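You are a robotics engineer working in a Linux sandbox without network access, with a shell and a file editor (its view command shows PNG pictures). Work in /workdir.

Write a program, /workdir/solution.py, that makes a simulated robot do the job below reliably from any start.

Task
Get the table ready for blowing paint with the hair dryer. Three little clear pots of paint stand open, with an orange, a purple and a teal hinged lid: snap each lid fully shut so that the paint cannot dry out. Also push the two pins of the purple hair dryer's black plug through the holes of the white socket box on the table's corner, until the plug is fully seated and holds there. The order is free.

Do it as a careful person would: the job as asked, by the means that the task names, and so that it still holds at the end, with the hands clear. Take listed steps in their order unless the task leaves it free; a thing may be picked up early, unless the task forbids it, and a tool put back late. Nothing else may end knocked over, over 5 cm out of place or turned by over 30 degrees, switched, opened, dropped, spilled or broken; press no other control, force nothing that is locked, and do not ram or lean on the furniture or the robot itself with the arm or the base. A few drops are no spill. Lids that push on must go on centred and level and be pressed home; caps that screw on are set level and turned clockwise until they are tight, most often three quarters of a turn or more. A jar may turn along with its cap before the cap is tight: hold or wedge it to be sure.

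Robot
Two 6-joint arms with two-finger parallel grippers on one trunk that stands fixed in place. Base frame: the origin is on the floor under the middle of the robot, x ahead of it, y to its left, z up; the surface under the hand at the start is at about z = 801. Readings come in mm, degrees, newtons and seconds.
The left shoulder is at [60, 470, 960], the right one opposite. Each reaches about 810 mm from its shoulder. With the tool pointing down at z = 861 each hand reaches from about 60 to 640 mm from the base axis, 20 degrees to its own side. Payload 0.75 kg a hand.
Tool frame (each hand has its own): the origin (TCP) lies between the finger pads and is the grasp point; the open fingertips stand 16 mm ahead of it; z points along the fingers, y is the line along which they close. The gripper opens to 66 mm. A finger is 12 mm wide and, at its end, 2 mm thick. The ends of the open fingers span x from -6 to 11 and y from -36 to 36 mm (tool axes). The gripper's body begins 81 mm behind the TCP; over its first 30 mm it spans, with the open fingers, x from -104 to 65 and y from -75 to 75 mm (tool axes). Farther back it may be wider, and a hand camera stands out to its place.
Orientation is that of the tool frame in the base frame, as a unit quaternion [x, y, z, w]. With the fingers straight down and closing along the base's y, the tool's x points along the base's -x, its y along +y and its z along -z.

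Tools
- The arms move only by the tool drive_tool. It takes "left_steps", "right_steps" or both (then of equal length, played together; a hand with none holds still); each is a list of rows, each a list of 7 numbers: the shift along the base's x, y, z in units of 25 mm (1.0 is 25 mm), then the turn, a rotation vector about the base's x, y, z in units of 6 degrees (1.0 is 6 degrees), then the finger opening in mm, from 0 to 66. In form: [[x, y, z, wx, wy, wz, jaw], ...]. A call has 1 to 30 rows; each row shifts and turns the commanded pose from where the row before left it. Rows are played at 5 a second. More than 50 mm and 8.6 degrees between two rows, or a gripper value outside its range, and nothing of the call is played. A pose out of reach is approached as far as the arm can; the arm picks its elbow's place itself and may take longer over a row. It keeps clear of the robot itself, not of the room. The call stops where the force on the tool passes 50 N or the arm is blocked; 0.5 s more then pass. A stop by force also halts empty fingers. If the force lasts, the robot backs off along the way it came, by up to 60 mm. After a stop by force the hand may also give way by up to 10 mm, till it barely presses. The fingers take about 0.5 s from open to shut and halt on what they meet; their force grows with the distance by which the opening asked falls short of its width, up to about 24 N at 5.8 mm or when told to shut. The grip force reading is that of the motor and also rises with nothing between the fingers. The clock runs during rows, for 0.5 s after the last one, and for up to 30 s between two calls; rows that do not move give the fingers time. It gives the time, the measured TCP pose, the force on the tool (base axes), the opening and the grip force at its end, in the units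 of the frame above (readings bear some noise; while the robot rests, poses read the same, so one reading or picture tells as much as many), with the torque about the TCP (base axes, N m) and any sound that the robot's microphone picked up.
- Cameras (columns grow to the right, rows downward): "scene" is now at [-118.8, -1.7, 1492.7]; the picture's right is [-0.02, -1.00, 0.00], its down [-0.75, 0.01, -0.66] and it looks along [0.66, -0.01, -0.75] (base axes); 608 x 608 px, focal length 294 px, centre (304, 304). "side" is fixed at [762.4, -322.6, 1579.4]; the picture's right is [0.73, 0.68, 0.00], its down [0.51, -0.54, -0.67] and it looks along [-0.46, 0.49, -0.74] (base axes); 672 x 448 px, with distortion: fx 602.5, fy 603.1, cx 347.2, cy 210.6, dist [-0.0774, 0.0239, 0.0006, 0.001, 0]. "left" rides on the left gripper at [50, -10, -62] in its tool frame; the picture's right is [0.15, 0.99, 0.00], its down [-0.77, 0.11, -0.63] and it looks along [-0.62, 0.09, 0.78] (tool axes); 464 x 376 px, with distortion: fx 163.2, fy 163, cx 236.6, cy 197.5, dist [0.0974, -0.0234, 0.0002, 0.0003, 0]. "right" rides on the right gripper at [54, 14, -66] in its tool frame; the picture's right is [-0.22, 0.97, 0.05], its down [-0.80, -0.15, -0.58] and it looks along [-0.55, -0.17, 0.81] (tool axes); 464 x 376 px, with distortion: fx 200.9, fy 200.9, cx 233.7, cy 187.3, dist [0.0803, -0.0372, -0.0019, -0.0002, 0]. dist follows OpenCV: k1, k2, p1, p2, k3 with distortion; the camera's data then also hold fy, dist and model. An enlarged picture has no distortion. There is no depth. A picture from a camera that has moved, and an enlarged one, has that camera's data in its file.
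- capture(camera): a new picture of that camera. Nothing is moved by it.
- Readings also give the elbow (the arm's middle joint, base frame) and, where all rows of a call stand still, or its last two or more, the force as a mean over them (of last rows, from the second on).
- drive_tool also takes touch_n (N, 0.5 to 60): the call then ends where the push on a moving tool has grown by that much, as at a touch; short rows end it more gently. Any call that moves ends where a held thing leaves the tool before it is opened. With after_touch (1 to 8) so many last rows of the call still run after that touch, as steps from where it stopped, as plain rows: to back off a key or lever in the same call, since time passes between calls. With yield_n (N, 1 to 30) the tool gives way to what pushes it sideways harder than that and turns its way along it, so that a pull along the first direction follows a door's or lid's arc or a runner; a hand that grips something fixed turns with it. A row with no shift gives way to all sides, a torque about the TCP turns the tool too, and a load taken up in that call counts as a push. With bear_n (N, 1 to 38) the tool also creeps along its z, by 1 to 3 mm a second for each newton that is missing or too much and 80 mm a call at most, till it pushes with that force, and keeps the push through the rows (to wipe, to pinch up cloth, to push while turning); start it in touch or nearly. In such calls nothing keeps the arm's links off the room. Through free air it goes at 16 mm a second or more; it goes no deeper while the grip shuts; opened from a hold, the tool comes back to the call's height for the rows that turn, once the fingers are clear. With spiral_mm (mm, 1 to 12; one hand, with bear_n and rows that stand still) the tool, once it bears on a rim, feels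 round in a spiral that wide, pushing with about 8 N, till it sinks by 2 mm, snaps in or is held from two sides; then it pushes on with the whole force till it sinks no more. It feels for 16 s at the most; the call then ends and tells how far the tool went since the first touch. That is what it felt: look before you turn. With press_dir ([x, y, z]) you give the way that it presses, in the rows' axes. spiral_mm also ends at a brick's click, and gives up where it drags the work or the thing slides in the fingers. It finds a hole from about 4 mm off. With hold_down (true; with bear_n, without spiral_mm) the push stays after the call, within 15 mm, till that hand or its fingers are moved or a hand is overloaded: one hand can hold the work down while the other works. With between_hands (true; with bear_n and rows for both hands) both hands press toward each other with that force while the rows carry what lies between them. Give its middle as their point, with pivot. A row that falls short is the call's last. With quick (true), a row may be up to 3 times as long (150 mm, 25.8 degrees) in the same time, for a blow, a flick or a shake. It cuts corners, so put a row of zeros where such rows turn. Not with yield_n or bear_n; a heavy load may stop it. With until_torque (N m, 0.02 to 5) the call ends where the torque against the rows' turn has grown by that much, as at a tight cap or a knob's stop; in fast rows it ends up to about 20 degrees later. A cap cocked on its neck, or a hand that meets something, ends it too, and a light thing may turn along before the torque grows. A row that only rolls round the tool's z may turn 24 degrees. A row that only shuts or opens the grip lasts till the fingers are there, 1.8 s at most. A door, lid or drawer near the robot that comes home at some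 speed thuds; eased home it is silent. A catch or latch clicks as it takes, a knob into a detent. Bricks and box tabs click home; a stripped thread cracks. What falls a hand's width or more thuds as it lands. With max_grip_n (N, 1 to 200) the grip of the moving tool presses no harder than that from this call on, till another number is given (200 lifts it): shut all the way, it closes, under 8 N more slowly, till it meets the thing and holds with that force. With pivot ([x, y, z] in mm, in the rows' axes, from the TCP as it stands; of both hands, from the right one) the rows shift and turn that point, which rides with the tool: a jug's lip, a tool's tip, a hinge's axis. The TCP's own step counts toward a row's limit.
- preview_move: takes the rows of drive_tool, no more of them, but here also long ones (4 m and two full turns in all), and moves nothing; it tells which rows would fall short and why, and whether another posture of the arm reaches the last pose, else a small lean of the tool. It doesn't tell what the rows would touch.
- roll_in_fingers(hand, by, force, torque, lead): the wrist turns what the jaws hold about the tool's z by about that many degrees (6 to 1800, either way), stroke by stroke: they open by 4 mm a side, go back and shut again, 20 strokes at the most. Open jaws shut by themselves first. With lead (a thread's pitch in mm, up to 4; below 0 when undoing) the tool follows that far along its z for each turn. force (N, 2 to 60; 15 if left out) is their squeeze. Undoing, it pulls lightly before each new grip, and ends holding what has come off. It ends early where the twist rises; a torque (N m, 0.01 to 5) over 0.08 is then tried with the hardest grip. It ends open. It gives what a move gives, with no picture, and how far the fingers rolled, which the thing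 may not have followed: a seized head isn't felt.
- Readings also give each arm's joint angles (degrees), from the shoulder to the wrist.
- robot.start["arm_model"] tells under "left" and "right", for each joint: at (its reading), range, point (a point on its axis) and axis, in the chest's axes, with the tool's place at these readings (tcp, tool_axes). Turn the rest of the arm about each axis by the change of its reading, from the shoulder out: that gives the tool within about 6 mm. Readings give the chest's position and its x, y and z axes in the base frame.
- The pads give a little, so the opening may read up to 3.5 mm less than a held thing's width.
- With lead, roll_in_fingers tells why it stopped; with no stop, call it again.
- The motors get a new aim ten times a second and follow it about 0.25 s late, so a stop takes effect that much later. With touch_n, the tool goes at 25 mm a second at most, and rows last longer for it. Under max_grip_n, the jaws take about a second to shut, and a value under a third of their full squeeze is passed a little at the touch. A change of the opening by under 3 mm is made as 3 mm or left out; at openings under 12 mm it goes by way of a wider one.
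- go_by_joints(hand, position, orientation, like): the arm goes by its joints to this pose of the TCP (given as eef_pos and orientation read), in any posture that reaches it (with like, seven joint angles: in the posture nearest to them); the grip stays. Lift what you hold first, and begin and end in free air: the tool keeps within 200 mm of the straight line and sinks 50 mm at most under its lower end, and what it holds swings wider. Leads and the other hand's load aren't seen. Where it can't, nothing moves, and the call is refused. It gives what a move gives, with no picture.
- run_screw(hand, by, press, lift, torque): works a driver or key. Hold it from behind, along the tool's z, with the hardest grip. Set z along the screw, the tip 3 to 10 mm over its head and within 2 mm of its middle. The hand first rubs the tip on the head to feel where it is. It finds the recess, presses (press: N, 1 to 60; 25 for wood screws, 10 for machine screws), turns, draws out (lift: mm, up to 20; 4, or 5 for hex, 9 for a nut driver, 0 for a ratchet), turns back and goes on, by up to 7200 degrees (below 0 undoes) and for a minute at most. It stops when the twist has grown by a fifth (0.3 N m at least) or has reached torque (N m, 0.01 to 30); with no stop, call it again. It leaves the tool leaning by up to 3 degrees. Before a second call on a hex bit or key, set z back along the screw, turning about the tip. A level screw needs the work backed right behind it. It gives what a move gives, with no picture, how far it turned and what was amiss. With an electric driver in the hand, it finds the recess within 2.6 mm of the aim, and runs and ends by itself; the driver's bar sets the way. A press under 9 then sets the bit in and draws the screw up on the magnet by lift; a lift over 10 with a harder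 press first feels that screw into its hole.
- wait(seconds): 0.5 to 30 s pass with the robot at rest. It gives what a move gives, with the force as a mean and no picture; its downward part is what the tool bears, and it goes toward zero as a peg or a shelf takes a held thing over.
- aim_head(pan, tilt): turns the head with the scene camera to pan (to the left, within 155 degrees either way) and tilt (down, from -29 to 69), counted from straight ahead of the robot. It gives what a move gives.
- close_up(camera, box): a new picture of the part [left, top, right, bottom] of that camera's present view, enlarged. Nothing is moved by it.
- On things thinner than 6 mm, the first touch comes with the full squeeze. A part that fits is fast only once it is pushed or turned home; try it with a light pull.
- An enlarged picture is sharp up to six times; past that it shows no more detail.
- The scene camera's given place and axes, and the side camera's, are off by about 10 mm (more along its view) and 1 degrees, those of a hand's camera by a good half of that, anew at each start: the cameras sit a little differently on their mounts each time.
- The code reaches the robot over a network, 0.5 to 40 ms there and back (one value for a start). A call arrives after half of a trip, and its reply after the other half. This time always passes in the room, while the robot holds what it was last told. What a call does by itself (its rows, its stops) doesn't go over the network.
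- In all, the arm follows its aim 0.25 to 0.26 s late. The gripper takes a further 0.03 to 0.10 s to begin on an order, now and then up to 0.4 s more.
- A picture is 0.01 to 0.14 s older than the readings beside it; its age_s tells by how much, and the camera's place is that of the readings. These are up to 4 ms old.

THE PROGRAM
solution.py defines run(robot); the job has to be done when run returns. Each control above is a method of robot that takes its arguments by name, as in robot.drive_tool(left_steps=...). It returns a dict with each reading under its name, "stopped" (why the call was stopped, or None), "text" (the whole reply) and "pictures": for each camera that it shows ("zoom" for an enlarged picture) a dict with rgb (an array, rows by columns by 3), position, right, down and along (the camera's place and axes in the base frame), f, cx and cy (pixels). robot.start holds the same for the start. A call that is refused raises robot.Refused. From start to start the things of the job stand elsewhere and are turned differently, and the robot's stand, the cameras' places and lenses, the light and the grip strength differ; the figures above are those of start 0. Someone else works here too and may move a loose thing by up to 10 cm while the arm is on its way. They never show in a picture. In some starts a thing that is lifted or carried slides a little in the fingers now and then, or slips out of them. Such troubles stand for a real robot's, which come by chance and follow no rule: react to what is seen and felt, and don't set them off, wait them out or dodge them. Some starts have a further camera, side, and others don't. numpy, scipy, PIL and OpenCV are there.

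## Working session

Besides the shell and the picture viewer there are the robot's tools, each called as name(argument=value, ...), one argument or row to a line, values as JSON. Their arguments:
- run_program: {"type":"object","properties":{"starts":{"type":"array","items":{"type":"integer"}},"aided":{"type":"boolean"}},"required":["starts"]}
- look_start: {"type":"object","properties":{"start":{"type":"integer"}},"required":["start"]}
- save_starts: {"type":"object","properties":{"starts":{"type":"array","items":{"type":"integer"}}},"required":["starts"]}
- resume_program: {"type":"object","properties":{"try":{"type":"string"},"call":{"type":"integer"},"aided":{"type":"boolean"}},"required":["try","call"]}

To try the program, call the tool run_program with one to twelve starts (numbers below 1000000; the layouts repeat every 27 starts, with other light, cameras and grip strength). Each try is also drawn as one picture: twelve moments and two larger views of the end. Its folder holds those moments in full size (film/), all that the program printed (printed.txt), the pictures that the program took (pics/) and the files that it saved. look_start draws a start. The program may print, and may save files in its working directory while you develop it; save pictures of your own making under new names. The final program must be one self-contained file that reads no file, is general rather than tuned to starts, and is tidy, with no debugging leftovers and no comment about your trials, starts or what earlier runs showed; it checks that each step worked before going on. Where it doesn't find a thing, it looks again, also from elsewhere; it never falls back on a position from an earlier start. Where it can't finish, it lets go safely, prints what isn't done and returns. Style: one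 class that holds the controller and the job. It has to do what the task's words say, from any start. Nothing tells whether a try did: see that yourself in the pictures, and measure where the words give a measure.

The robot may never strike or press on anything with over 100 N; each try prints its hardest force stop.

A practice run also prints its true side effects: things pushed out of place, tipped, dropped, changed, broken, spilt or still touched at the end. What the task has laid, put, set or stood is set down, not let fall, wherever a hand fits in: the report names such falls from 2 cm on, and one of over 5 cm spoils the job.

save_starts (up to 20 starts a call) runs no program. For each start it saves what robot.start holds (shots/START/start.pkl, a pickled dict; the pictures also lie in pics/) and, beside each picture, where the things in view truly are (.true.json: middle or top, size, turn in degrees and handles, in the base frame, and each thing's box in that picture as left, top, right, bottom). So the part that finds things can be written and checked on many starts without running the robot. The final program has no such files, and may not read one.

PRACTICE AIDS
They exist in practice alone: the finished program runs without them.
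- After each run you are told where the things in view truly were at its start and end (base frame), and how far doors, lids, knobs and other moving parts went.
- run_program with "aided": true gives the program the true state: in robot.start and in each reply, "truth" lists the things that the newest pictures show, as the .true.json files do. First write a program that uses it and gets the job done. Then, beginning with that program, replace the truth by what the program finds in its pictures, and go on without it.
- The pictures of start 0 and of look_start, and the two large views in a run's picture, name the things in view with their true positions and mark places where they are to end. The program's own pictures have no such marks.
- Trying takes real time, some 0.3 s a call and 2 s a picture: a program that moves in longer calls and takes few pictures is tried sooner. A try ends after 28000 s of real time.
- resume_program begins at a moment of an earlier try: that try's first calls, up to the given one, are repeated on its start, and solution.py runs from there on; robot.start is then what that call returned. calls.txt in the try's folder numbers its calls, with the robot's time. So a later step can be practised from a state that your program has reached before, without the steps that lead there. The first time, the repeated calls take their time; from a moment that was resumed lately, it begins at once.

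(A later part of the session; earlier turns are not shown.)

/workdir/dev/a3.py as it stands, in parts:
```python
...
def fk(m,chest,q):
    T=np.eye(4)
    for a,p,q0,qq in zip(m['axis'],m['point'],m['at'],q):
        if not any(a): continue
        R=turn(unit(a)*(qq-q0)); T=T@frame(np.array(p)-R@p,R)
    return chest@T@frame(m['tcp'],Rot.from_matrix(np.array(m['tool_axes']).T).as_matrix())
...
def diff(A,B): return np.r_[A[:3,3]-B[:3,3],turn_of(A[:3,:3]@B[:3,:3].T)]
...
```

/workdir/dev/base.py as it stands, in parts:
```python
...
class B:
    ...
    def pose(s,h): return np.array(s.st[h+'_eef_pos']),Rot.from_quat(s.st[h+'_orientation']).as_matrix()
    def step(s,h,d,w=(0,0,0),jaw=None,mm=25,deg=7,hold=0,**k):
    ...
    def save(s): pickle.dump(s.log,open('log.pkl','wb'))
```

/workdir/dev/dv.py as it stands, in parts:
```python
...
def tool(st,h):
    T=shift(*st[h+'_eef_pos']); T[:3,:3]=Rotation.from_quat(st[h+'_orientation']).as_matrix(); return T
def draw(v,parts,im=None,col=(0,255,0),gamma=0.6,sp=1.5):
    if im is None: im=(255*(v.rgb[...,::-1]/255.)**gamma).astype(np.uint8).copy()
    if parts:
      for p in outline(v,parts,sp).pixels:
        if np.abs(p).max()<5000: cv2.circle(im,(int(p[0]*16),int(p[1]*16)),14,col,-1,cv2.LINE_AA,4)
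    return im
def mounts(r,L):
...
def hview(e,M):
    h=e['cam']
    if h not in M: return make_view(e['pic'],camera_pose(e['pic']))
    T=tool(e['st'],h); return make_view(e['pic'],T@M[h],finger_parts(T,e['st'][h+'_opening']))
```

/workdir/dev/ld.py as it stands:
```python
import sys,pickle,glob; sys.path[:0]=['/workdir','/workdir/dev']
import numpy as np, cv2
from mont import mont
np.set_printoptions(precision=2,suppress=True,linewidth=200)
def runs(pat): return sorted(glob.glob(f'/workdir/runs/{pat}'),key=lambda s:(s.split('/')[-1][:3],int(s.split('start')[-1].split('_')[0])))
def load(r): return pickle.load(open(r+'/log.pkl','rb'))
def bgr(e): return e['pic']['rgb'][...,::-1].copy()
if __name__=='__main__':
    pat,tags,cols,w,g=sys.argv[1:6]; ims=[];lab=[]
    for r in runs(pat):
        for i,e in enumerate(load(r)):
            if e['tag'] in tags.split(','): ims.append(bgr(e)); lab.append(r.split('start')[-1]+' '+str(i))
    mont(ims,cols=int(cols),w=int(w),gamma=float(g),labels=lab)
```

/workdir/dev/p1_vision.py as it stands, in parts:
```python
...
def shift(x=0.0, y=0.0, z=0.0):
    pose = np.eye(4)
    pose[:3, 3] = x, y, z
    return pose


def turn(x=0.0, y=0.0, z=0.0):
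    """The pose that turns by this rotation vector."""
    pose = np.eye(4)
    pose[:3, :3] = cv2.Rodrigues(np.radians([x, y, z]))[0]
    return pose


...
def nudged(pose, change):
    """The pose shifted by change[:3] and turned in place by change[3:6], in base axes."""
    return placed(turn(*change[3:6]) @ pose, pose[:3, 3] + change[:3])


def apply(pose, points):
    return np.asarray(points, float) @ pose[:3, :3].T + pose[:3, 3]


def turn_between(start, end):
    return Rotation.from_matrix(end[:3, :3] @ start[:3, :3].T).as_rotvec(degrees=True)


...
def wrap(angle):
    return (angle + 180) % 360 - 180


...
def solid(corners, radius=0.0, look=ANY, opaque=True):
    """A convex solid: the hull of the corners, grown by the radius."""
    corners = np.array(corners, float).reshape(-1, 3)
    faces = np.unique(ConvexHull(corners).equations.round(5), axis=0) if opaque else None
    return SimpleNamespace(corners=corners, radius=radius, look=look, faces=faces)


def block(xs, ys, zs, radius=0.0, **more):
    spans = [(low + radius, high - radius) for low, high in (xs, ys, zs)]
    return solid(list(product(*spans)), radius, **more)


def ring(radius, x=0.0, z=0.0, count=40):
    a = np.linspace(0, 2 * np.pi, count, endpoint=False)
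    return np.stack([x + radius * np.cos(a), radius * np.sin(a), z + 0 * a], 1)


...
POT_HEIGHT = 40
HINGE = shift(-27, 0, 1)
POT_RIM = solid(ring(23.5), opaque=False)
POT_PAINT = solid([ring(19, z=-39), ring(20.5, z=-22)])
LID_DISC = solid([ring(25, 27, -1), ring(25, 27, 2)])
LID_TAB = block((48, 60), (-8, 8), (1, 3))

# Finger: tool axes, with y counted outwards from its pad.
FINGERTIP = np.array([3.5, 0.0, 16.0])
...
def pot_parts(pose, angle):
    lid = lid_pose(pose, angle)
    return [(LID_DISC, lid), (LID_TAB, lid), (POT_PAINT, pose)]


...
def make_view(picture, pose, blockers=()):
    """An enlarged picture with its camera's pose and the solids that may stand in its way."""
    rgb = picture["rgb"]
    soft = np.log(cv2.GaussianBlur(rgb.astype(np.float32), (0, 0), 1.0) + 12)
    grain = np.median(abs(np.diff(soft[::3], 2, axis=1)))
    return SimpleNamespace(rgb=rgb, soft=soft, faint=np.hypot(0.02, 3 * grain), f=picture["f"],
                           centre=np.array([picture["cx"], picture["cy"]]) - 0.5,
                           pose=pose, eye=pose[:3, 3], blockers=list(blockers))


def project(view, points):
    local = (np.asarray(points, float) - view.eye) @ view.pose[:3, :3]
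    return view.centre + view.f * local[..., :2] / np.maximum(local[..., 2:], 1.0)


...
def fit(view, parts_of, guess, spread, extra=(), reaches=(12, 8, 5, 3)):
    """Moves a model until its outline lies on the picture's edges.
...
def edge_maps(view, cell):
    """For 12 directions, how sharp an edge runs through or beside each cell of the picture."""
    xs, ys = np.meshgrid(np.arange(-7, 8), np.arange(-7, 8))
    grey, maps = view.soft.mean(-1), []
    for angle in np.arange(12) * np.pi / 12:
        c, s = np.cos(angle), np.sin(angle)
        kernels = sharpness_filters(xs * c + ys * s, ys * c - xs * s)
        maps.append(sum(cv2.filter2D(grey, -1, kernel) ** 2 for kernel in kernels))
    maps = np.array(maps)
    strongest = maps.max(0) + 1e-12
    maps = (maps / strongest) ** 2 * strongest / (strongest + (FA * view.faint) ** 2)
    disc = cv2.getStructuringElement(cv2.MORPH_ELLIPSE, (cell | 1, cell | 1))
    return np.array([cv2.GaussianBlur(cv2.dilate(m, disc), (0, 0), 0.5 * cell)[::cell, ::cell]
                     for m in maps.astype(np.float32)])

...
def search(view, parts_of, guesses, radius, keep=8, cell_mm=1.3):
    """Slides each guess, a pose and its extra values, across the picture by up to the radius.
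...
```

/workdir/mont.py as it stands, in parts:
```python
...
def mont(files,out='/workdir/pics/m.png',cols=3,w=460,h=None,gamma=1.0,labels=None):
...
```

View /workdir/pics/m.png

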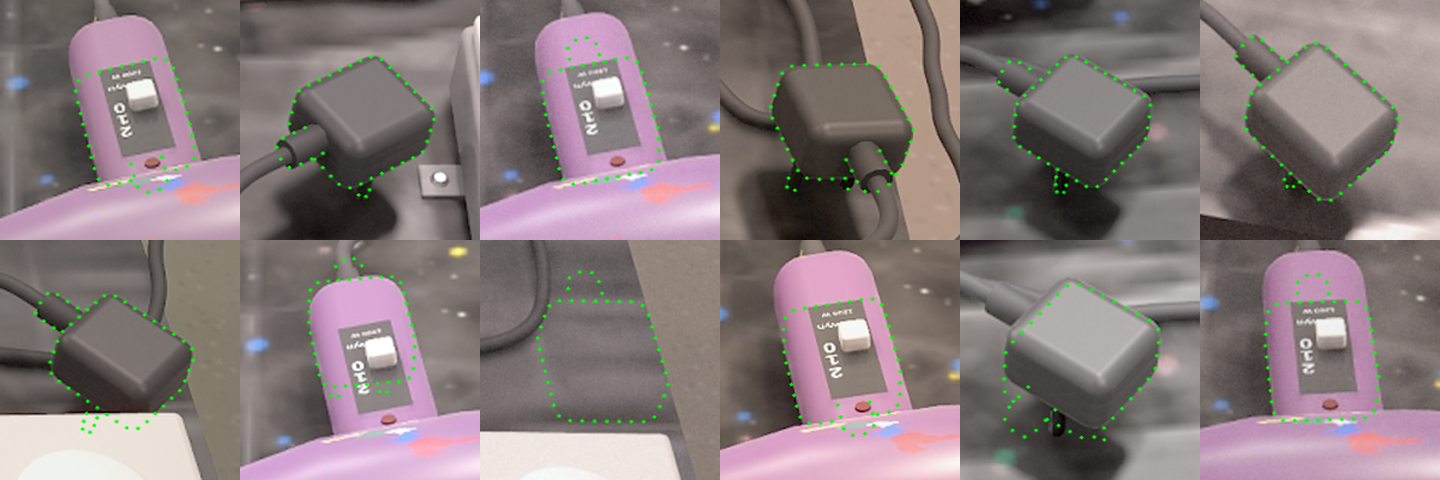

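```bash
cd /workdir/dev; cat > a9.py <<'E'
from dv import *
L=load('/workdir/runs/006_start3'); e=[e for e in L if e['tag']=='tile'][3]; v=hview(e,{})
m=edge_maps(v,1).max(0)
mont([draw(v,None),(m*255).astype(np.uint8)],cols=2,w=608)
E
python3 a9.py
```

```text
(no output)
```

View /workdir/pics/m.png

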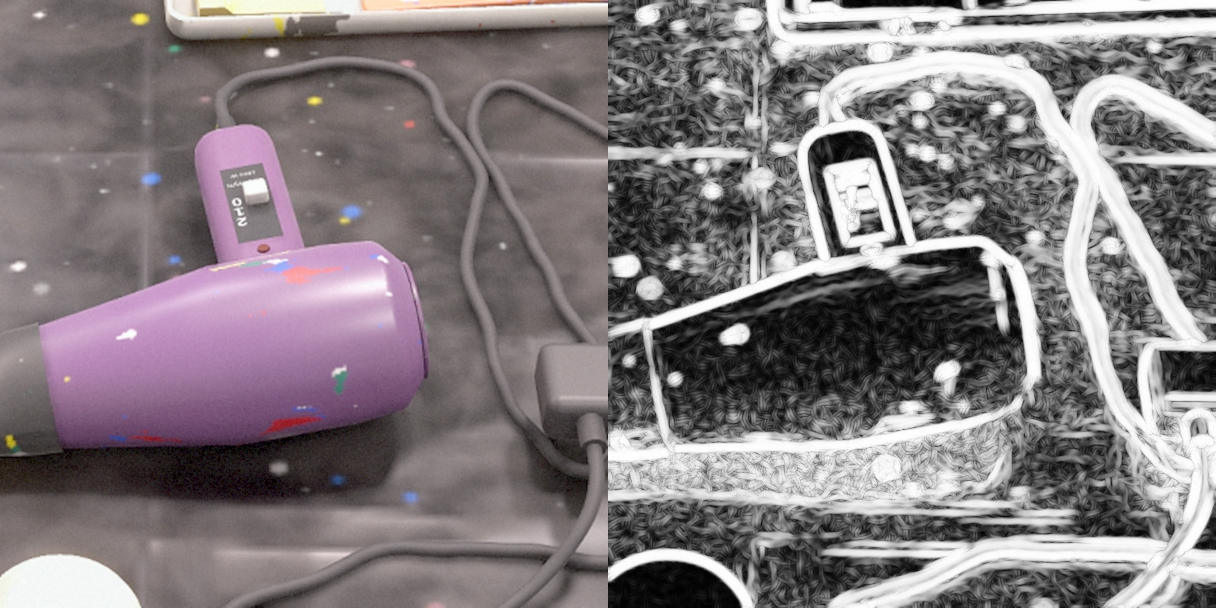

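```bash
cd /workdir/dev; sed -i 's/(0, 0), 1.0) + 12)/(0, 0), 1.0) + 25)/; s/np.hypot(0.02, 3 \* grain)/np.hypot(0.015, 4 * grain)/; s/(FA \* view.faint)/view.faint/; s/^FA=1$//' p1_vision.py; cat > a10.py <<'E'
from dv import *
ims=[];Q=[]
B0=solid(ring(19,z=-39),opaque=False)
def shp(pose,ang,hx,lr,lx,lt,lz,tl,tw,tz,pr,ph,rr):
    lid=pose@HINGE@shift(hx)@turn(y=-ang)
    return [(LID_DISC,lid@shift(27+lx,0,lz)@np.diag([1+lr/25,1+lr/25,1+lt/3,1])@shift(-27)),(LID_TAB,lid@shift(tl,0,tz)@np.diag([1,1+tw/8,1,1])),
       (POT_PAINT,pose@shift(z=-39)@np.diag([1+pr/20,1+pr/20,1+ph/17,1])@shift(z=39)),(POT_RIM,pose@np.diag([1+rr/23.5,1+rr/23.5,1,1]))]
def tpot(t):
    a=t['axis']; return shift(*t['pivot'])@turn(z=np.degrees(np.arctan2(a[0],-a[1])))@inv(HINGE),t['now']
if __name__=='__main__':
 for r in runs('006*'):
    L=load(r); M=mounts(r,L)
    for e in L:
        if e['tag'] not in ('teal','orange','purple'): continue
        P,ang=tpot(e['T'][e['tag']+' pot lid']); v=hview(e,M)
        c=search(v,pot_parts,[(P@shift(z=z)@turn(x,w,y),ang) for y in (-5,0,5) for z in (-12,0,12) for x in (-3,3) for w in (-3,3)],30,keep=4)
        f=max([fit(v,pot_parts,g[0],[10,10,10,4,4,10,.1],[ang]) for g in c],key=lambda f:f.score)
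        g=fit(v,shp,f.pose,[10,10,10,4,4,10,.1]+[1]*9+[3,.01],[ang]+[0]*11,(8,6,5,4,3)); Q.append(g.extra[1:])
        if r[-1] in '28': print(r[-3:],'%.2f %.2f'%(f.score,g.score),f.pose[:3,3]-P[:3,3],turn_between(P,f.pose),g.extra[1:])
        u=project(v,apply(g.pose,[-12,0,5])).astype(int).clip(110,[354,270]); ims.append(draw(v,shp(g.pose,*g.extra),sp=4)[u[1]-110:u[1]+110,u[0]-110:u[0]+110])
 print(np.percentile(Q,[25,50,75],axis=0)); mont([ims[i] for i in (2,5,8,9,20,23,25,26)],cols=4,w=380)
E
python3 a10.py
```

```text
rt2 0.59 0.69 [ 2.22  4.66 -9.44] [-0.26  3.76  0.42] [ 0.34 -0.25 -0.49 -1.68 -0.18  0.35 -0.99 -0.16 -0.96 -5.2   0.  ]
rt2 0.72 0.78 [-6.83  3.93 -1.13] [ 1.59  2.71 -2.84] [-0.32 -0.55 -0.32 -0.31  0.36 -0.02 -0.47 -0.03  0.29 -0.16  0.  ]
rt2 0.66 0.59 [  4.86  -4.4  -15.67] [10.    6.39 -5.37] [-0.31 -0.62 -0.35 -0.96 -0.35 -0.07 -0.02  0.66  0.7  -3.36  0.  ]
rt2 0.72 0.89 [2.12 5.69 0.62] [ 2.57  1.39 -3.15] [ 0.02 -0.59  0.43 -0.2   0.69 -0.2  -0.58 -0.72  0.36  2.57  0.  ]
rt2 0.58 0.67 [ 11.     4.6  -18.56] [-2.98  9.1  -3.34] [ 0.37  1.08 -0.28  0.59  0.33  0.39  0.2  -0.72 -0.76 -0.85 -0.  ]
rt2 0.68 0.72 [-8.76  0.83 -3.62] [ 1.17  2.02 -4.21] [-0.39 -0.01 -0.42  0.27  0.49  0.06 -0.27 -0.03  0.32  0.72  0.  ]
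rt8 0.72 0.74 [  8.99  14.46 -10.75] [-0.44 -1.89  0.12] [ 0.19 -0.01 -0.   -0.94  0.35  0.08 -0.2  -0.57 -1.11 -4.55  0.  ]
rt8 0.64 0.75 [ 4.21  9.49 -8.78] [ 6.01 -0.57  3.55] [ 0.76 -0.44 -0.15 -0.11  0.2  -0.29 -0.42 -0.86 -0.14 -6.4   0.  ]
rt8 0.67 0.62 [ 10.66   7.79 -23.99] [ 4.09 -1.49  2.08] [-0.55  0.59  0.14  0.56  1.15  0.03  0.11 -0.62  0.21  0.44 -0.  ]
rt8 0.68 0.83 [ 11.01  13.07 -10.87] [-1.84 -0.51  0.79] [ 0.16  0.22  0.01  0.05  0.63 -0.1  -0.21 -0.77 -1.27 -3.8   0.  ]
rt8 0.67 0.69 [-4.4  -0.83 -1.31] [ 1.6  -0.2   0.26] [-0.08 -0.1  -0.36  0.16  0.17 -0.25  0.32 -0.06  0.74  2.15 -0.  ]
rt8 0.64 0.59 [  7.34 -11.85 -27.28] [6.7  4.2  1.04] [-1.07  0.26  0.26  0.26  0.69  0.12  0.05  0.37  0.13  0.35 -0.  ]
[[-0.27 -0.37 -0.33 -0.39  0.23 -0.17 -0.51 -0.62 -0.98 -5.2   0.  ]
 [-0.   -0.08 -0.11 -0.17  0.4   0.   -0.29 -0.42 -0.25 -2.09  0.  ]
 [ 0.18  0.22  0.07  0.16  0.52  0.11 -0.03 -0.09  0.2  -0.03  0.  ]]
```

View /workdir/pics/m.png

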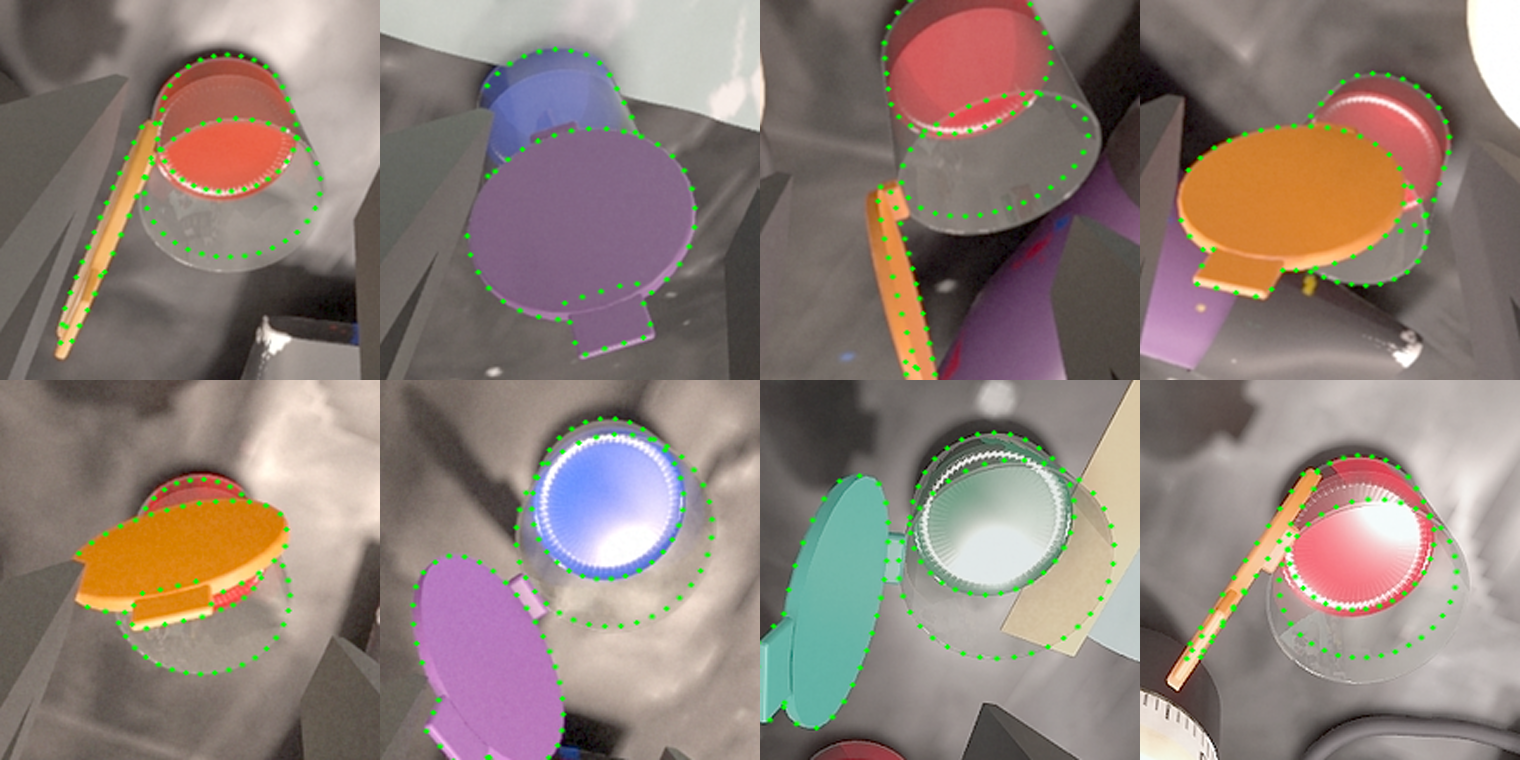

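```bash
cd /workdir/dev; python3 - <<'E'
s=open('p1_vision.py').read()
a=s.index('POT_RIM ='); b=s.index('# Finger: tool')
s=s[:a]+'''POT_RIM = solid(ring(23.5), opaque=False)
POT_PAINT = solid([ring(18.5, z=-39), ring(19.6, z=-27)])
LID_DISC = solid([ring(24.8, 27, 0), ring(24.8, 27, 2.8)])
LID_TAB = block((50, 60), (-7.6, 7.6), (0.4, 2.4))

'''+s[b:]
s=s.replace("(POT_PAINT, pose)]","(POT_PAINT, pose), (POT_RIM, pose)]")
open('p1_vision.py','w').write(s)
s=open('a10.py').read()
s=s.replace("1+ph/17","1+ph/12").replace("keep=4","keep=12").replace("[3,.01]","[1,.5]").replace("(8,6,5,4,3)","(5,4,3,3)").replace("if r[-1] in '28': print","if r[-1] in '28' or f.score<0.7: print")
open('a10.py','w').write(s)
E
python3 a10.py
```

```text
rt1 0.68 0.77 [-2.39 -9.4   6.65] [-3.75  1.44  1.31] [-0.18  0.2  -0.7  -0.76  0.01 -0.91 -0.2   0.17  1.08 -1.62 -0.16]
rt2 0.70 0.77 [-1.83  2.59  1.86] [ 1.15  1.36 -3.22] [ 0.52  0.1  -0.85 -0.08 -0.17  0.07 -0.7  -0.33  0.49 -0.84  0.17]
rt2 0.81 0.84 [-6.92  4.36  1.83] [ 0.75  2.19 -2.95] [-0.18 -0.45  0.06 -0.21 -0.2  -0.34 -0.05  0.39  0.57 -0.01  0.19]
rt2 0.63 0.79 [-3.48  7.8  -0.57] [ 2.85  2.43 -1.91] [ 1.14  0.26 -0.52 -0.51 -0.37 -0.61  0.05 -0.74  0.06 -1.49 -0.08]
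rt2 0.84 0.89 [1.15 5.76 2.78] [ 1.97  0.59 -2.86] [ 0.03 -0.53  0.34 -0.43 -0.02 -0.54 -0.29 -0.    0.2  -0.5   0.05]
rt2 0.64 0.70 [-1.8   0.71 -2.7 ] [ 1.76  1.01 -3.05] [ 0.12  0.05 -0.79 -0.5  -0.17 -0.03 -0.11  0.19 -0.97 -1.38  0.24]
rt2 0.76 0.75 [-8.97  1.43 -1.8 ] [ 0.76  1.44 -4.1 ] [-0.2   0.14 -0.03  0.2   0.08 -0.18  0.26  0.16  0.39 -0.3  -0.  ]
rt3 0.65 0.70 [  3.05 -10.08   0.05] [ 0.82 -0.77  2.58] [ 0.63  0.75  0.07 -0.77 -0.18 -0.06  0.09 -0.46 -0.37 -0.    0.03]
rt3 0.68 0.73 [-0.56 -9.92  3.12] [-1.75 -1.49  2.65] [ 0.57  0.28 -0.02 -0.89 -0.09 -0.18  0.28 -0.45 -0.46 -0.66 -0.05]
rt3 0.61 0.66 [ 5.24 -6.54  1.74] [-1.75 -1.49  1.69] [ 0.51  0.59 -1.03  0.03 -0.09 -0.2  -0.44 -0.29  0.05 -0.53  0.23]
rt4 0.70 0.75 [-3.4   1.64  0.77] [ 0.7   1.17 -1.4 ] [-0.07 -0.31 -0.02 -0.38 -0.22 -0.21 -0.31  0.33  0.52 -0.45  0.01]
rt4 0.60 0.69 [-0.97  1.71 -0.47] [0.52 0.62 0.06] [ 0.71  0.49 -0.46 -0.47 -0.23  0.14 -0.18 -0.43  0.02 -0.58  0.21]
rt8 0.77 0.82 [4.27 9.91 4.84] [ 2.21 -1.35  1.01] [ 0.14  0.05 -0.16 -0.06 -0.25  0.05 -0.31  0.13 -0.06  0.22  0.06]
rt8 0.60 0.75 [ 3.58 12.4   1.93] [ 3.93 -0.25  1.34] [ 0.95 -0.08 -0.28 -0.12 -0.54 -0.28 -0.04 -0.27  0.55 -0.91  0.18]
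rt8 0.69 0.74 [ 4.23 13.31  1.6 ] [3.58 0.1  0.97] [ 0.37  0.02 -0.49  0.12 -0.17  0.35  0.52 -0.17  0.14 -0.39 -0.15]
rt8 0.81 0.84 [5.7  9.29 3.94] [ 2.65 -1.79  1.68] [ 0.41  0.35  0.03  0.36 -0.26 -0.08  0.07 -0.15 -0.32  0.14  0.1 ]
rt8 0.67 0.70 [-1.3  -0.31 -3.76] [ 2.77  1.42 -1.57] [ 0.3   0.64  0.19 -0.45  0.03  0.    0.36 -0.34 -0.5  -0.19 -0.31]
rt8 0.67 0.76 [-5.41  3.13 -3.61] [ 3.25  2.57 -0.12] [ 0.38 -0.61 -0.12 -0.31 -0.2  -0.54 -0.12 -0.14  0.66 -0.87 -0.08]
t11 0.57 0.61 [-0.48 -4.54 -2.03] [0.46 0.72 1.52] [ 0.14  0.39 -0.31  0.81 -0.41 -0.24 -0.36  0.36 -1.15  0.08 -0.01]
t11 0.66 0.75 [-1.18 -3.91  0.9 ] [-0.71  0.89  1.63] [ 1.13  0.34 -0.67 -0.14 -0.32 -0.15 -0.17 -0.69  0.04 -0.8   0.29]
t11 0.65 0.73 [-1.49 -0.18  3.75] [-1.11  1.    1.55] [ 0.5   0.09 -0.56 -0.01 -0.32 -0.09 -0.12 -0.07  0.6  -0.56 -0.08]
[[-0.01 -0.12 -0.52 -0.39 -0.3  -0.22 -0.31 -0.19 -0.33 -0.67 -0.03]
 [ 0.14  0.08 -0.19 -0.22 -0.22 -0.1  -0.18  0.08  0.05 -0.34  0.02]
 [ 0.5   0.29  0.04 -0.   -0.15  0.02 -0.02  0.17  0.5  -0.01  0.14]]
```

```bash
cd /workdir/dev; python3 - <<'E'
s=open('p1_vision.py').read()
s=s.replace("shift(-27, 0, 1)","shift(-26.7, 0, 1)").replace("ring(24.8, 27, 0), ring(24.8, 27, 2.8)","ring(24.9, 26.7, -0.2), ring(24.9, 26.7, 2.4)").replace("z=-27)","z=-27.4)").replace("(50, 60), (-7.6, 7.6)","(50, 59.8), (-7.5, 7.5)")
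open('p1_vision.py','w').write(s)
E
cat > a11.py <<'E'
from dv import *
import json,os
R={}
for s in os.listdir('/workdir/shots'):
  for cam in ('scene','side','left'):
    im=cv2.imread(f'/workdir/shots/{s}/pics/000_{cam}.png'); hsv=cv2.cvtColor(im.astype(np.float32)/255,cv2.COLOR_BGR2HSV)
    for t in json.load(open(f'/workdir/shots/{s}/pics/000_{cam}.true.json'))['things']:
        h0={'orange pot lid':28,'teal pot lid':172,'purple pot lid':290,'orange-lidded pot':0,'teal-lidded pot':150,'purple-lidded pot':225,'hair dryer':300}.get(t['name'])
        if h0 is None or 'box' not in t: continue
        l,tp,r,b=t['box']; x=hsv[tp:b,l:r].reshape(-1,3); x=x[(abs(wrap(x[:,0]-h0))<45)&(x[:,1]>0.25)&(x[:,1]*x[:,2]>0.06)]
        if len(x)>40: R.setdefault((t['name'],cam),[]).append([np.median(wrap(x[:,0]-h0))+h0,*np.median(x[:,1:],0)])
for k in sorted(R): print(k,len(R[k]),*np.percentile(R[k],[0,10,50,90,100],axis=0).T)
E
python3 a11.py
```

```text
('hair dryer', 'left') 13 [297.27 300.   318.85 331.06 332.08] [0.31 0.34 0.37 0.44 0.45] [0.21 0.21 0.32 0.53 0.53]
('hair dryer', 'scene') 33 [287.27 293.4  309.23 323.55 328.3 ] [0.31 0.35 0.39 0.44 0.49] [0.19 0.23 0.31 0.36 0.4 ]
('hair dryer', 'side') 34 [286.45 296.89 313.8  323.18 330.38] [0.33 0.34 0.4  0.44 0.48] [0.4  0.42 0.47 0.55 0.68]
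('orange pot lid', 'left') 28 [14.29 16.8  20.94 25.17 27.52] [0.45 0.65 0.74 0.84 0.92] [0.4  0.43 0.5  0.71 0.79]
('orange pot lid', 'scene') 38 [13.71 15.26 21.07 25.34 28.51] [0.5  0.6  0.79 0.89 0.93] [0.26 0.34 0.43 0.52 0.63]
('orange pot lid', 'side') 38 [17.56 19.73 23.78 25.78 26.59] [0.57 0.73 0.84 0.91 0.97] [0.57 0.68 0.82 0.95 1.  ]
('orange-lidded pot', 'left') 32 [-10.56   0.     9.88  23.42  26.06] [0.32 0.45 0.63 0.78 0.86] [0.27 0.38 0.47 0.61 0.85]
('orange-lidded pot', 'scene') 36 [ 0.    2.64 15.   21.84 24.6 ] [0.37 0.5  0.67 0.76 0.87] [0.26 0.32 0.42 0.51 0.69]
('orange-lidded pot', 'side') 36 [-7.16 -3.23  2.31  6.91 10.54] [0.6  0.62 0.68 0.73 0.74] [0.36 0.42 0.48 0.58 0.7 ]
('purple pot lid', 'left') 34 [276.36 283.   290.96 310.93 320.63] [0.29 0.34 0.42 0.52 0.57] [0.21 0.25 0.39 0.53 0.56]
('purple pot lid', 'scene') 27 [270.   276.22 289.71 310.1  321.3 ] [0.3  0.33 0.45 0.54 0.56] [0.19 0.21 0.26 0.41 0.51]
('purple pot lid', 'side') 38 [274.6  282.09 290.99 304.32 313.85] [0.31 0.37 0.47 0.55 0.57] [0.25 0.4  0.57 0.7  0.79]
('purple-lidded pot', 'left') 22 [226.19 230.44 233.16 246.08 254.59] [0.35 0.4  0.5  0.61 0.65] [0.32 0.4  0.56 0.67 0.73]
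('purple-lidded pot', 'scene') 9 [226.85 230.85 234.64 237.82 238.06] [0.35 0.36 0.42 0.5  0.51] [0.3  0.44 0.57 0.62 0.64]
('purple-lidded pot', 'side') 23 [222.29 226.88 230.84 237.04 242.22] [0.48 0.55 0.67 0.77 0.84] [0.42 0.49 0.58 0.83 0.99]
('teal pot lid', 'left') 37 [145.45 153.7  168.62 174.24 177.62] [0.32 0.34 0.44 0.59 0.62] [0.22 0.3  0.45 0.59 0.8 ]
('teal pot lid', 'scene') 22 [160.   162.48 168.52 174.83 178.78] [0.36 0.41 0.56 0.65 0.68] [0.17 0.2  0.27 0.32 0.38]
('teal pot lid', 'side') 38 [159.03 163.19 169.74 179.05 185.84] [0.31 0.48 0.55 0.61 0.67] [0.46 0.49 0.58 0.64 0.79]
('teal-lidded pot', 'left') 36 [135.48 141.61 152.73 171.91 177.6 ] [0.27 0.35 0.45 0.61 0.67] [0.24 0.31 0.42 0.51 0.65]
('teal-lidded pot', 'scene') 35 [123.03 139.01 159.62 169.74 178.59] [0.34 0.37 0.49 0.59 0.66] [0.17 0.22 0.29 0.36 0.41]
('teal-lidded pot', 'side') 38 [135.57 140.47 150.77 159.97 167.2 ] [0.27 0.33 0.43 0.62 0.7 ] [0.33 0.34 0.41 0.47 0.6 ]
```

```bash
cd /workdir; cat > dev/e3.py <<'E'
def run(robot):
    b=B(robot); rng=np.random.default_rng(0); D=[]
    def st(h,d,w=(0,0,0),**k):
        r=b.step(h,d,w,**k); D.append((h,np.array(d,float),np.array(w,float),k,{a:x for a,x in r.items() if a not in('pictures','truth')})); return r
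    h='right'
    st(h,[0,0,0],hold=2)
    st(h,np.array([380,-230,930])-b.pose(h)[0],hold=2,jaw=0)
    for i in range(3): st(h,[0,0,0],hold=4)
    for ax in range(3):
        e=np.eye(3)[ax]
        for s in [3]*7+[-3]*14+[3]*7: st(h,s*e,hold=2)
    for ax in range(3):
        e=np.eye(3)[ax]
        for s in [1]*4+[-1]*8+[1]*4: st(h,[0,0,0],s*e,hold=2)
    for i in range(8):
        d=rng.normal(0,25,3)*[1,1,.5]; w=rng.normal(0,10,3); st(h,d,w,hold=2); st(h,-d,-w,hold=2)
    S=np.array(b.T['table socket']['centre'])+[0,25,50]
    st(h,S-b.pose(h)[0],hold=2)
    def show(r): print(r['stopped'],r['t'],r['right_eef_pos'],r['right_wrist_force'],[l for l in r['text'].split('\n') if not l.startswith(('left','right','t:','chest','head'))])
    show(st(h,[0,0,0],hold=2))
    show(st(h,[0,0,-60],mm=4,touch_n=6)); show(st(h,[0,0,0],hold=2))
    show(st(h,[0,0,0],hold=10,bear_n=15)); show(st(h,[0,0,0],hold=2))
    for i in range(8): show(st(h,[0,0,-3],hold=2))
    show(st(h,[0,0,60],hold=2))
    b.log.append(dict(tag='D',D=D)); b.save()
E
cat dev/base.py dev/e3.py > solution.py
```

```text
(no output)
```

run_program(
  starts=[5],
  aided=true,
)

```text
start 5: the program ran to its end; ended at 201 s after 168 calls; force stops 1, the hardest at 59 N; side effects: none; picture: runs/007_start5/film.png
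truly, at the start (base frame, mm): orange pot lid middle [445.0, 124.0, 865.0], turned to 89.9 degrees (shut 0.0, open 130.0); purple pot lid middle [574.0, 165.0, 863.0], turned to 107.4 degrees (shut 0.0, open 130.0); teal pot lid middle [397.0, 228.0, 865.0], turned to 96.4 degrees (shut 0.0, open 130.0); hair dryer plug middle [484.0, -182.0, 817.0], turned -135.0 degrees; table socket middle [380.0, -270.0, 829.0], turned 91.0 degrees; timer dial middle [381.0, 82.0, 843.0], turned to 0.0 degrees (shut 0.0, open 355.0); bottle cap middle [375.0, 380.0, 944.0], turned 128.0 degrees; kitchen timer middle [381.0, 82.0, 812.0], turned 149.0 degrees; hair dryer middle [632.0, -34.0, 819.0], turned 99.0 degrees; orange-lidded pot middle [473.0, 121.0, 815.0], turned 84.0 degrees; red paint bottle middle [375.0, 380.0, 872.0], turned 128.0 degrees; teal-lidded pot middle [413.0, 201.0, 815.0], turned 32.0 degrees; hair dryer cord middle [587.0, -159.0, 800.0]; hair dryer switch middle [658.0, -85.0, 844.0], slid to -0.0 (shut 0.0, open 16.0); bottle cap middle [356.0, 517.0, 944.0], turned 130.0 degrees; bottle cap middle [436.0, 545.0, 944.0], turned 106.0 degrees
truly, at the end (base frame, mm): orange pot lid middle [445.0, 124.0, 865.0], turned to 89.9 degrees (shut 0.0, open 130.0); purple pot lid middle [574.0, 165.0, 863.0], turned to 107.4 degrees (shut 0.0, open 130.0); teal pot lid middle [397.0, 228.0, 865.0], turned to 96.4 degrees (shut 0.0, open 130.0); hair dryer plug middle [484.0, -182.0, 817.0], turned -135.0 degrees; table socket middle [380.0, -270.0, 829.0], turned 91.0 degrees; hair dryer cord middle [587.0, -159.0, 800.0]; bottle cap middle [375.0, 380.0, 944.0], turned 128.0 degrees; hair dryer middle [632.0, -34.0, 819.0], turned 99.0 degrees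; timer dial middle [381.0, 82.0, 843.0], turned to 0.0 degrees (shut 0.0, open 355.0); hair dryer switch middle [658.0, -85.0, 844.0], slid to -0.0 (shut 0.0, open 16.0); red paint bottle middle [375.0, 380.0, 872.0], turned 128.0 degrees; teal-lidded pot middle [413.0, 201.0, 815.0], turned 32.0 degrees; kitchen timer middle [381.0, 82.0, 812.0], turned 149.0 degrees; orange-lidded pot middle [473.0, 121.0, 815.0], turned 84.0 degrees; bottle cap middle [356.0, 517.0, 944.0], turned 130.0 degrees; bottle cap middle [436.0, 545.0, 944.0], turned 106.0 degrees
truly, parts that move: orange pot lid turns from 0 (shut) to 130 (open) degrees: 89.9 at the start, 89.9 to 89.9 on the way, 89.9 at the end; purple pot lid turns from 0 (shut) to 130 (open) degrees: 107.4 at the start, 107.4 to 107.4 on the way, 107.4 at the end; teal pot lid turns from 0 (shut) to 130 (open) degrees: 96.4 at the start, 96.4 to 96.4 on the way, 96.4 at the end; timer dial turns from 0 (shut) to 355 (open) degrees: 0 at the start, 0 to 0 on the way, 0 at the end; hair dryer switch slides from 0 (shut) to 16 (open) mm: -0 at the start, -0 to -0 on the way, -0 at the end
None 182.8 [379.5, -242.4, 892.7] [1.5, 2.6, 6.4] []
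STOP stopped in row 12 (right hand): the force on the tool changed by as much as was asked; the commanded pose now lies on the row's line, as far along as the tool got
stopped in row 12 (right hand): the force on the tool changed by as much as was asked; the commanded pose now lies on the row's line, as far along as the tool got 185.8 [379.7, -243.0, 856.1] [2.2, 1.0, 0.9] ["stopped in row 12 (right hand): the force on the tool changed by as much as was asked; the commanded pose now lies on the row's line, as far along as the tool got"]
None 186.9 [376.7, -245.1, 856.4] [-7.0, -4.3, -0.7] []
None 189.6 [377.9, -244.5, 856.1] [-5.3, -1.9, 22.1] []
None 190.7 [377.9, -244.5, 856.1] [-5.3, -3.6, 21.1] []
None 191.8 [378.0, -244.5, 856.0] [-2.3, -2.9, 28.1] []
None 193.0 [378.1, -244.5, 856.0] [-7.4, -5.1, 33.9] []
None 194.1 [378.1, -244.5, 855.9] [-6.2, -5.5, 40.1] []
None 195.2 [378.2, -244.5, 855.9] [-7.8, -6.8, 46.2] []
STOP stopped in row 2 (right hand): the force on the tool passed its limit at 59 N (the readings are from after the stop); the commanded pose is now the measured one
stopped in row 2 (right hand): the force on the tool passed its limit at 59 N (the readings are from after the stop); the commanded pose is now the measured one 196.1 [378.0, -245.7, 856.3] [-3.3, -3.4, 0.3] ['stops so far: 1, the hardest at 59 N', 'stopped in row 2 (right hand): the force on the tool passed its limit at 59 N (the readings are from after the stop); the commanded pose is now the measured one']
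None 197.3 [378.7, -244.6, 856.5] [-2.3, -3.4, 5.5] ['stops so far: 1, the hardest at 59 N']
None 198.4 [378.9, -244.1, 856.5] [-1.8, -1.8, 10.6] ['stops so far: 1, the hardest at 59 N']
None 199.5 [379.2, -243.5, 856.4] [2.6, 0.8, 19.4] ['stops so far: 1, the hardest at 59 N']
None 201.0 [376.2, -245.8, 896.4] [-0.7, -0.3, -10.0] ['stops so far: 1, the hardest at 59 N']
```

```bash
cd /workdir/dev; cat > a12.py <<'E'
from dv import *
from a3 import fk
from scipy.optimize import least_squares
L=load(sys.argv[1]); st0=L[0]['st']; D=L[-1]['D']; h='right'
m=st0['arm_model'][h]; chest=shift(0,0,960)
def ik(T,q):
    f=lambda x:(lambda P:np.r_[P[:3,3]-T[:3,3],3*turn_between(T,P)])(fk(m,chest,np.insert(x,2,0)))
    s=least_squares(f,q); return s.x,s.jac
C=tool(st0,h); R=[]
for _,d,w,k,r in D[:-13]:
    C=nudged(C,np.r_[d,w]); q0=np.delete(r[h+'_joint angles'],2); T=tool(r,h)
    q,J=ik(T,q0); c,_=ik(C,q0); W=np.r_[np.array(r[h+'_mean force'])/1000*57.3,np.array(r[h+'_wrist_torque'])/3]
    R.append(np.r_[q,c-q,J.T@W,C[:3,3]-T[:3,3]])
R=np.array(R); im=np.full((900,1500,3),255,np.uint8)
for j in range(6):
    y0=75+150*j
    for g in (-1,0,1): cv2.line(im,(0,y0+50*g),(1500,y0+50*g),(200,200,200))
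    dq=np.r_[0,np.diff(R[:,j])].clip(-1.4,1.4)
    for y,col in ((R[:,6+j],(0,0,255)),(dq,(255,0,0)),(-R[:,12+j]/np.abs(R[:,12+j]).max(),(0,160,0))):
        cv2.polylines(im,[np.c_[np.arange(len(y))*9.6,y0-50*y].astype(np.int32)],False,col,1,cv2.LINE_AA)
    print(j,np.percentile(R[:,6+j],[5,95]),np.percentile(R[:,12+j],[5,95]),np.polyfit(R[:,6+j],R[:,12+j],1))
print(R[:6,6:12],R[:6,18:])
cv2.imwrite('/workdir/pics/m.png',im)
E
python3 a12.py /workdir/runs/007_start5
```

```text
0 [-0.07  0.5 ] [-0.46  0.45] [-1.33  0.34]
1 [-0.67  1.59] [-2.24  2.34] [0.1  0.38]
2 [-1.1   0.06] [-5.27  5.36] [-9.27 -4.18]
3 [-0.71 -0.22] [-0.29  0.2 ] [0.24 0.07]
4 [-0.42  0.29] [-3.32  2.85] [5.81 0.56]
5 [0.03 0.76] [-0.06  0.05] [-0.08  0.03]
[[-0.    0.04 -0.06 -0.07  0.11 -0.01]
 [-0.07 -0.42 -0.45 -0.22  0.03  0.01]
 [-0.07 -0.42 -0.45 -0.22  0.03  0.01]
 [-0.07 -0.42 -0.45 -0.22  0.03  0.01]
 [-0.07 -0.42 -0.45 -0.22  0.03  0.01]
 [-0.15  0.03 -1.1  -0.22  0.23 -0.07]] [[ 0.1 -0.3  0. ]
 [ 2.8  0.6  5.1]
 [ 2.8  0.6  5.1]
 [ 2.8  0.6  5.1]
 [ 2.8  0.6  5.1]
 [ 5.2  1.7  5.1]]
```

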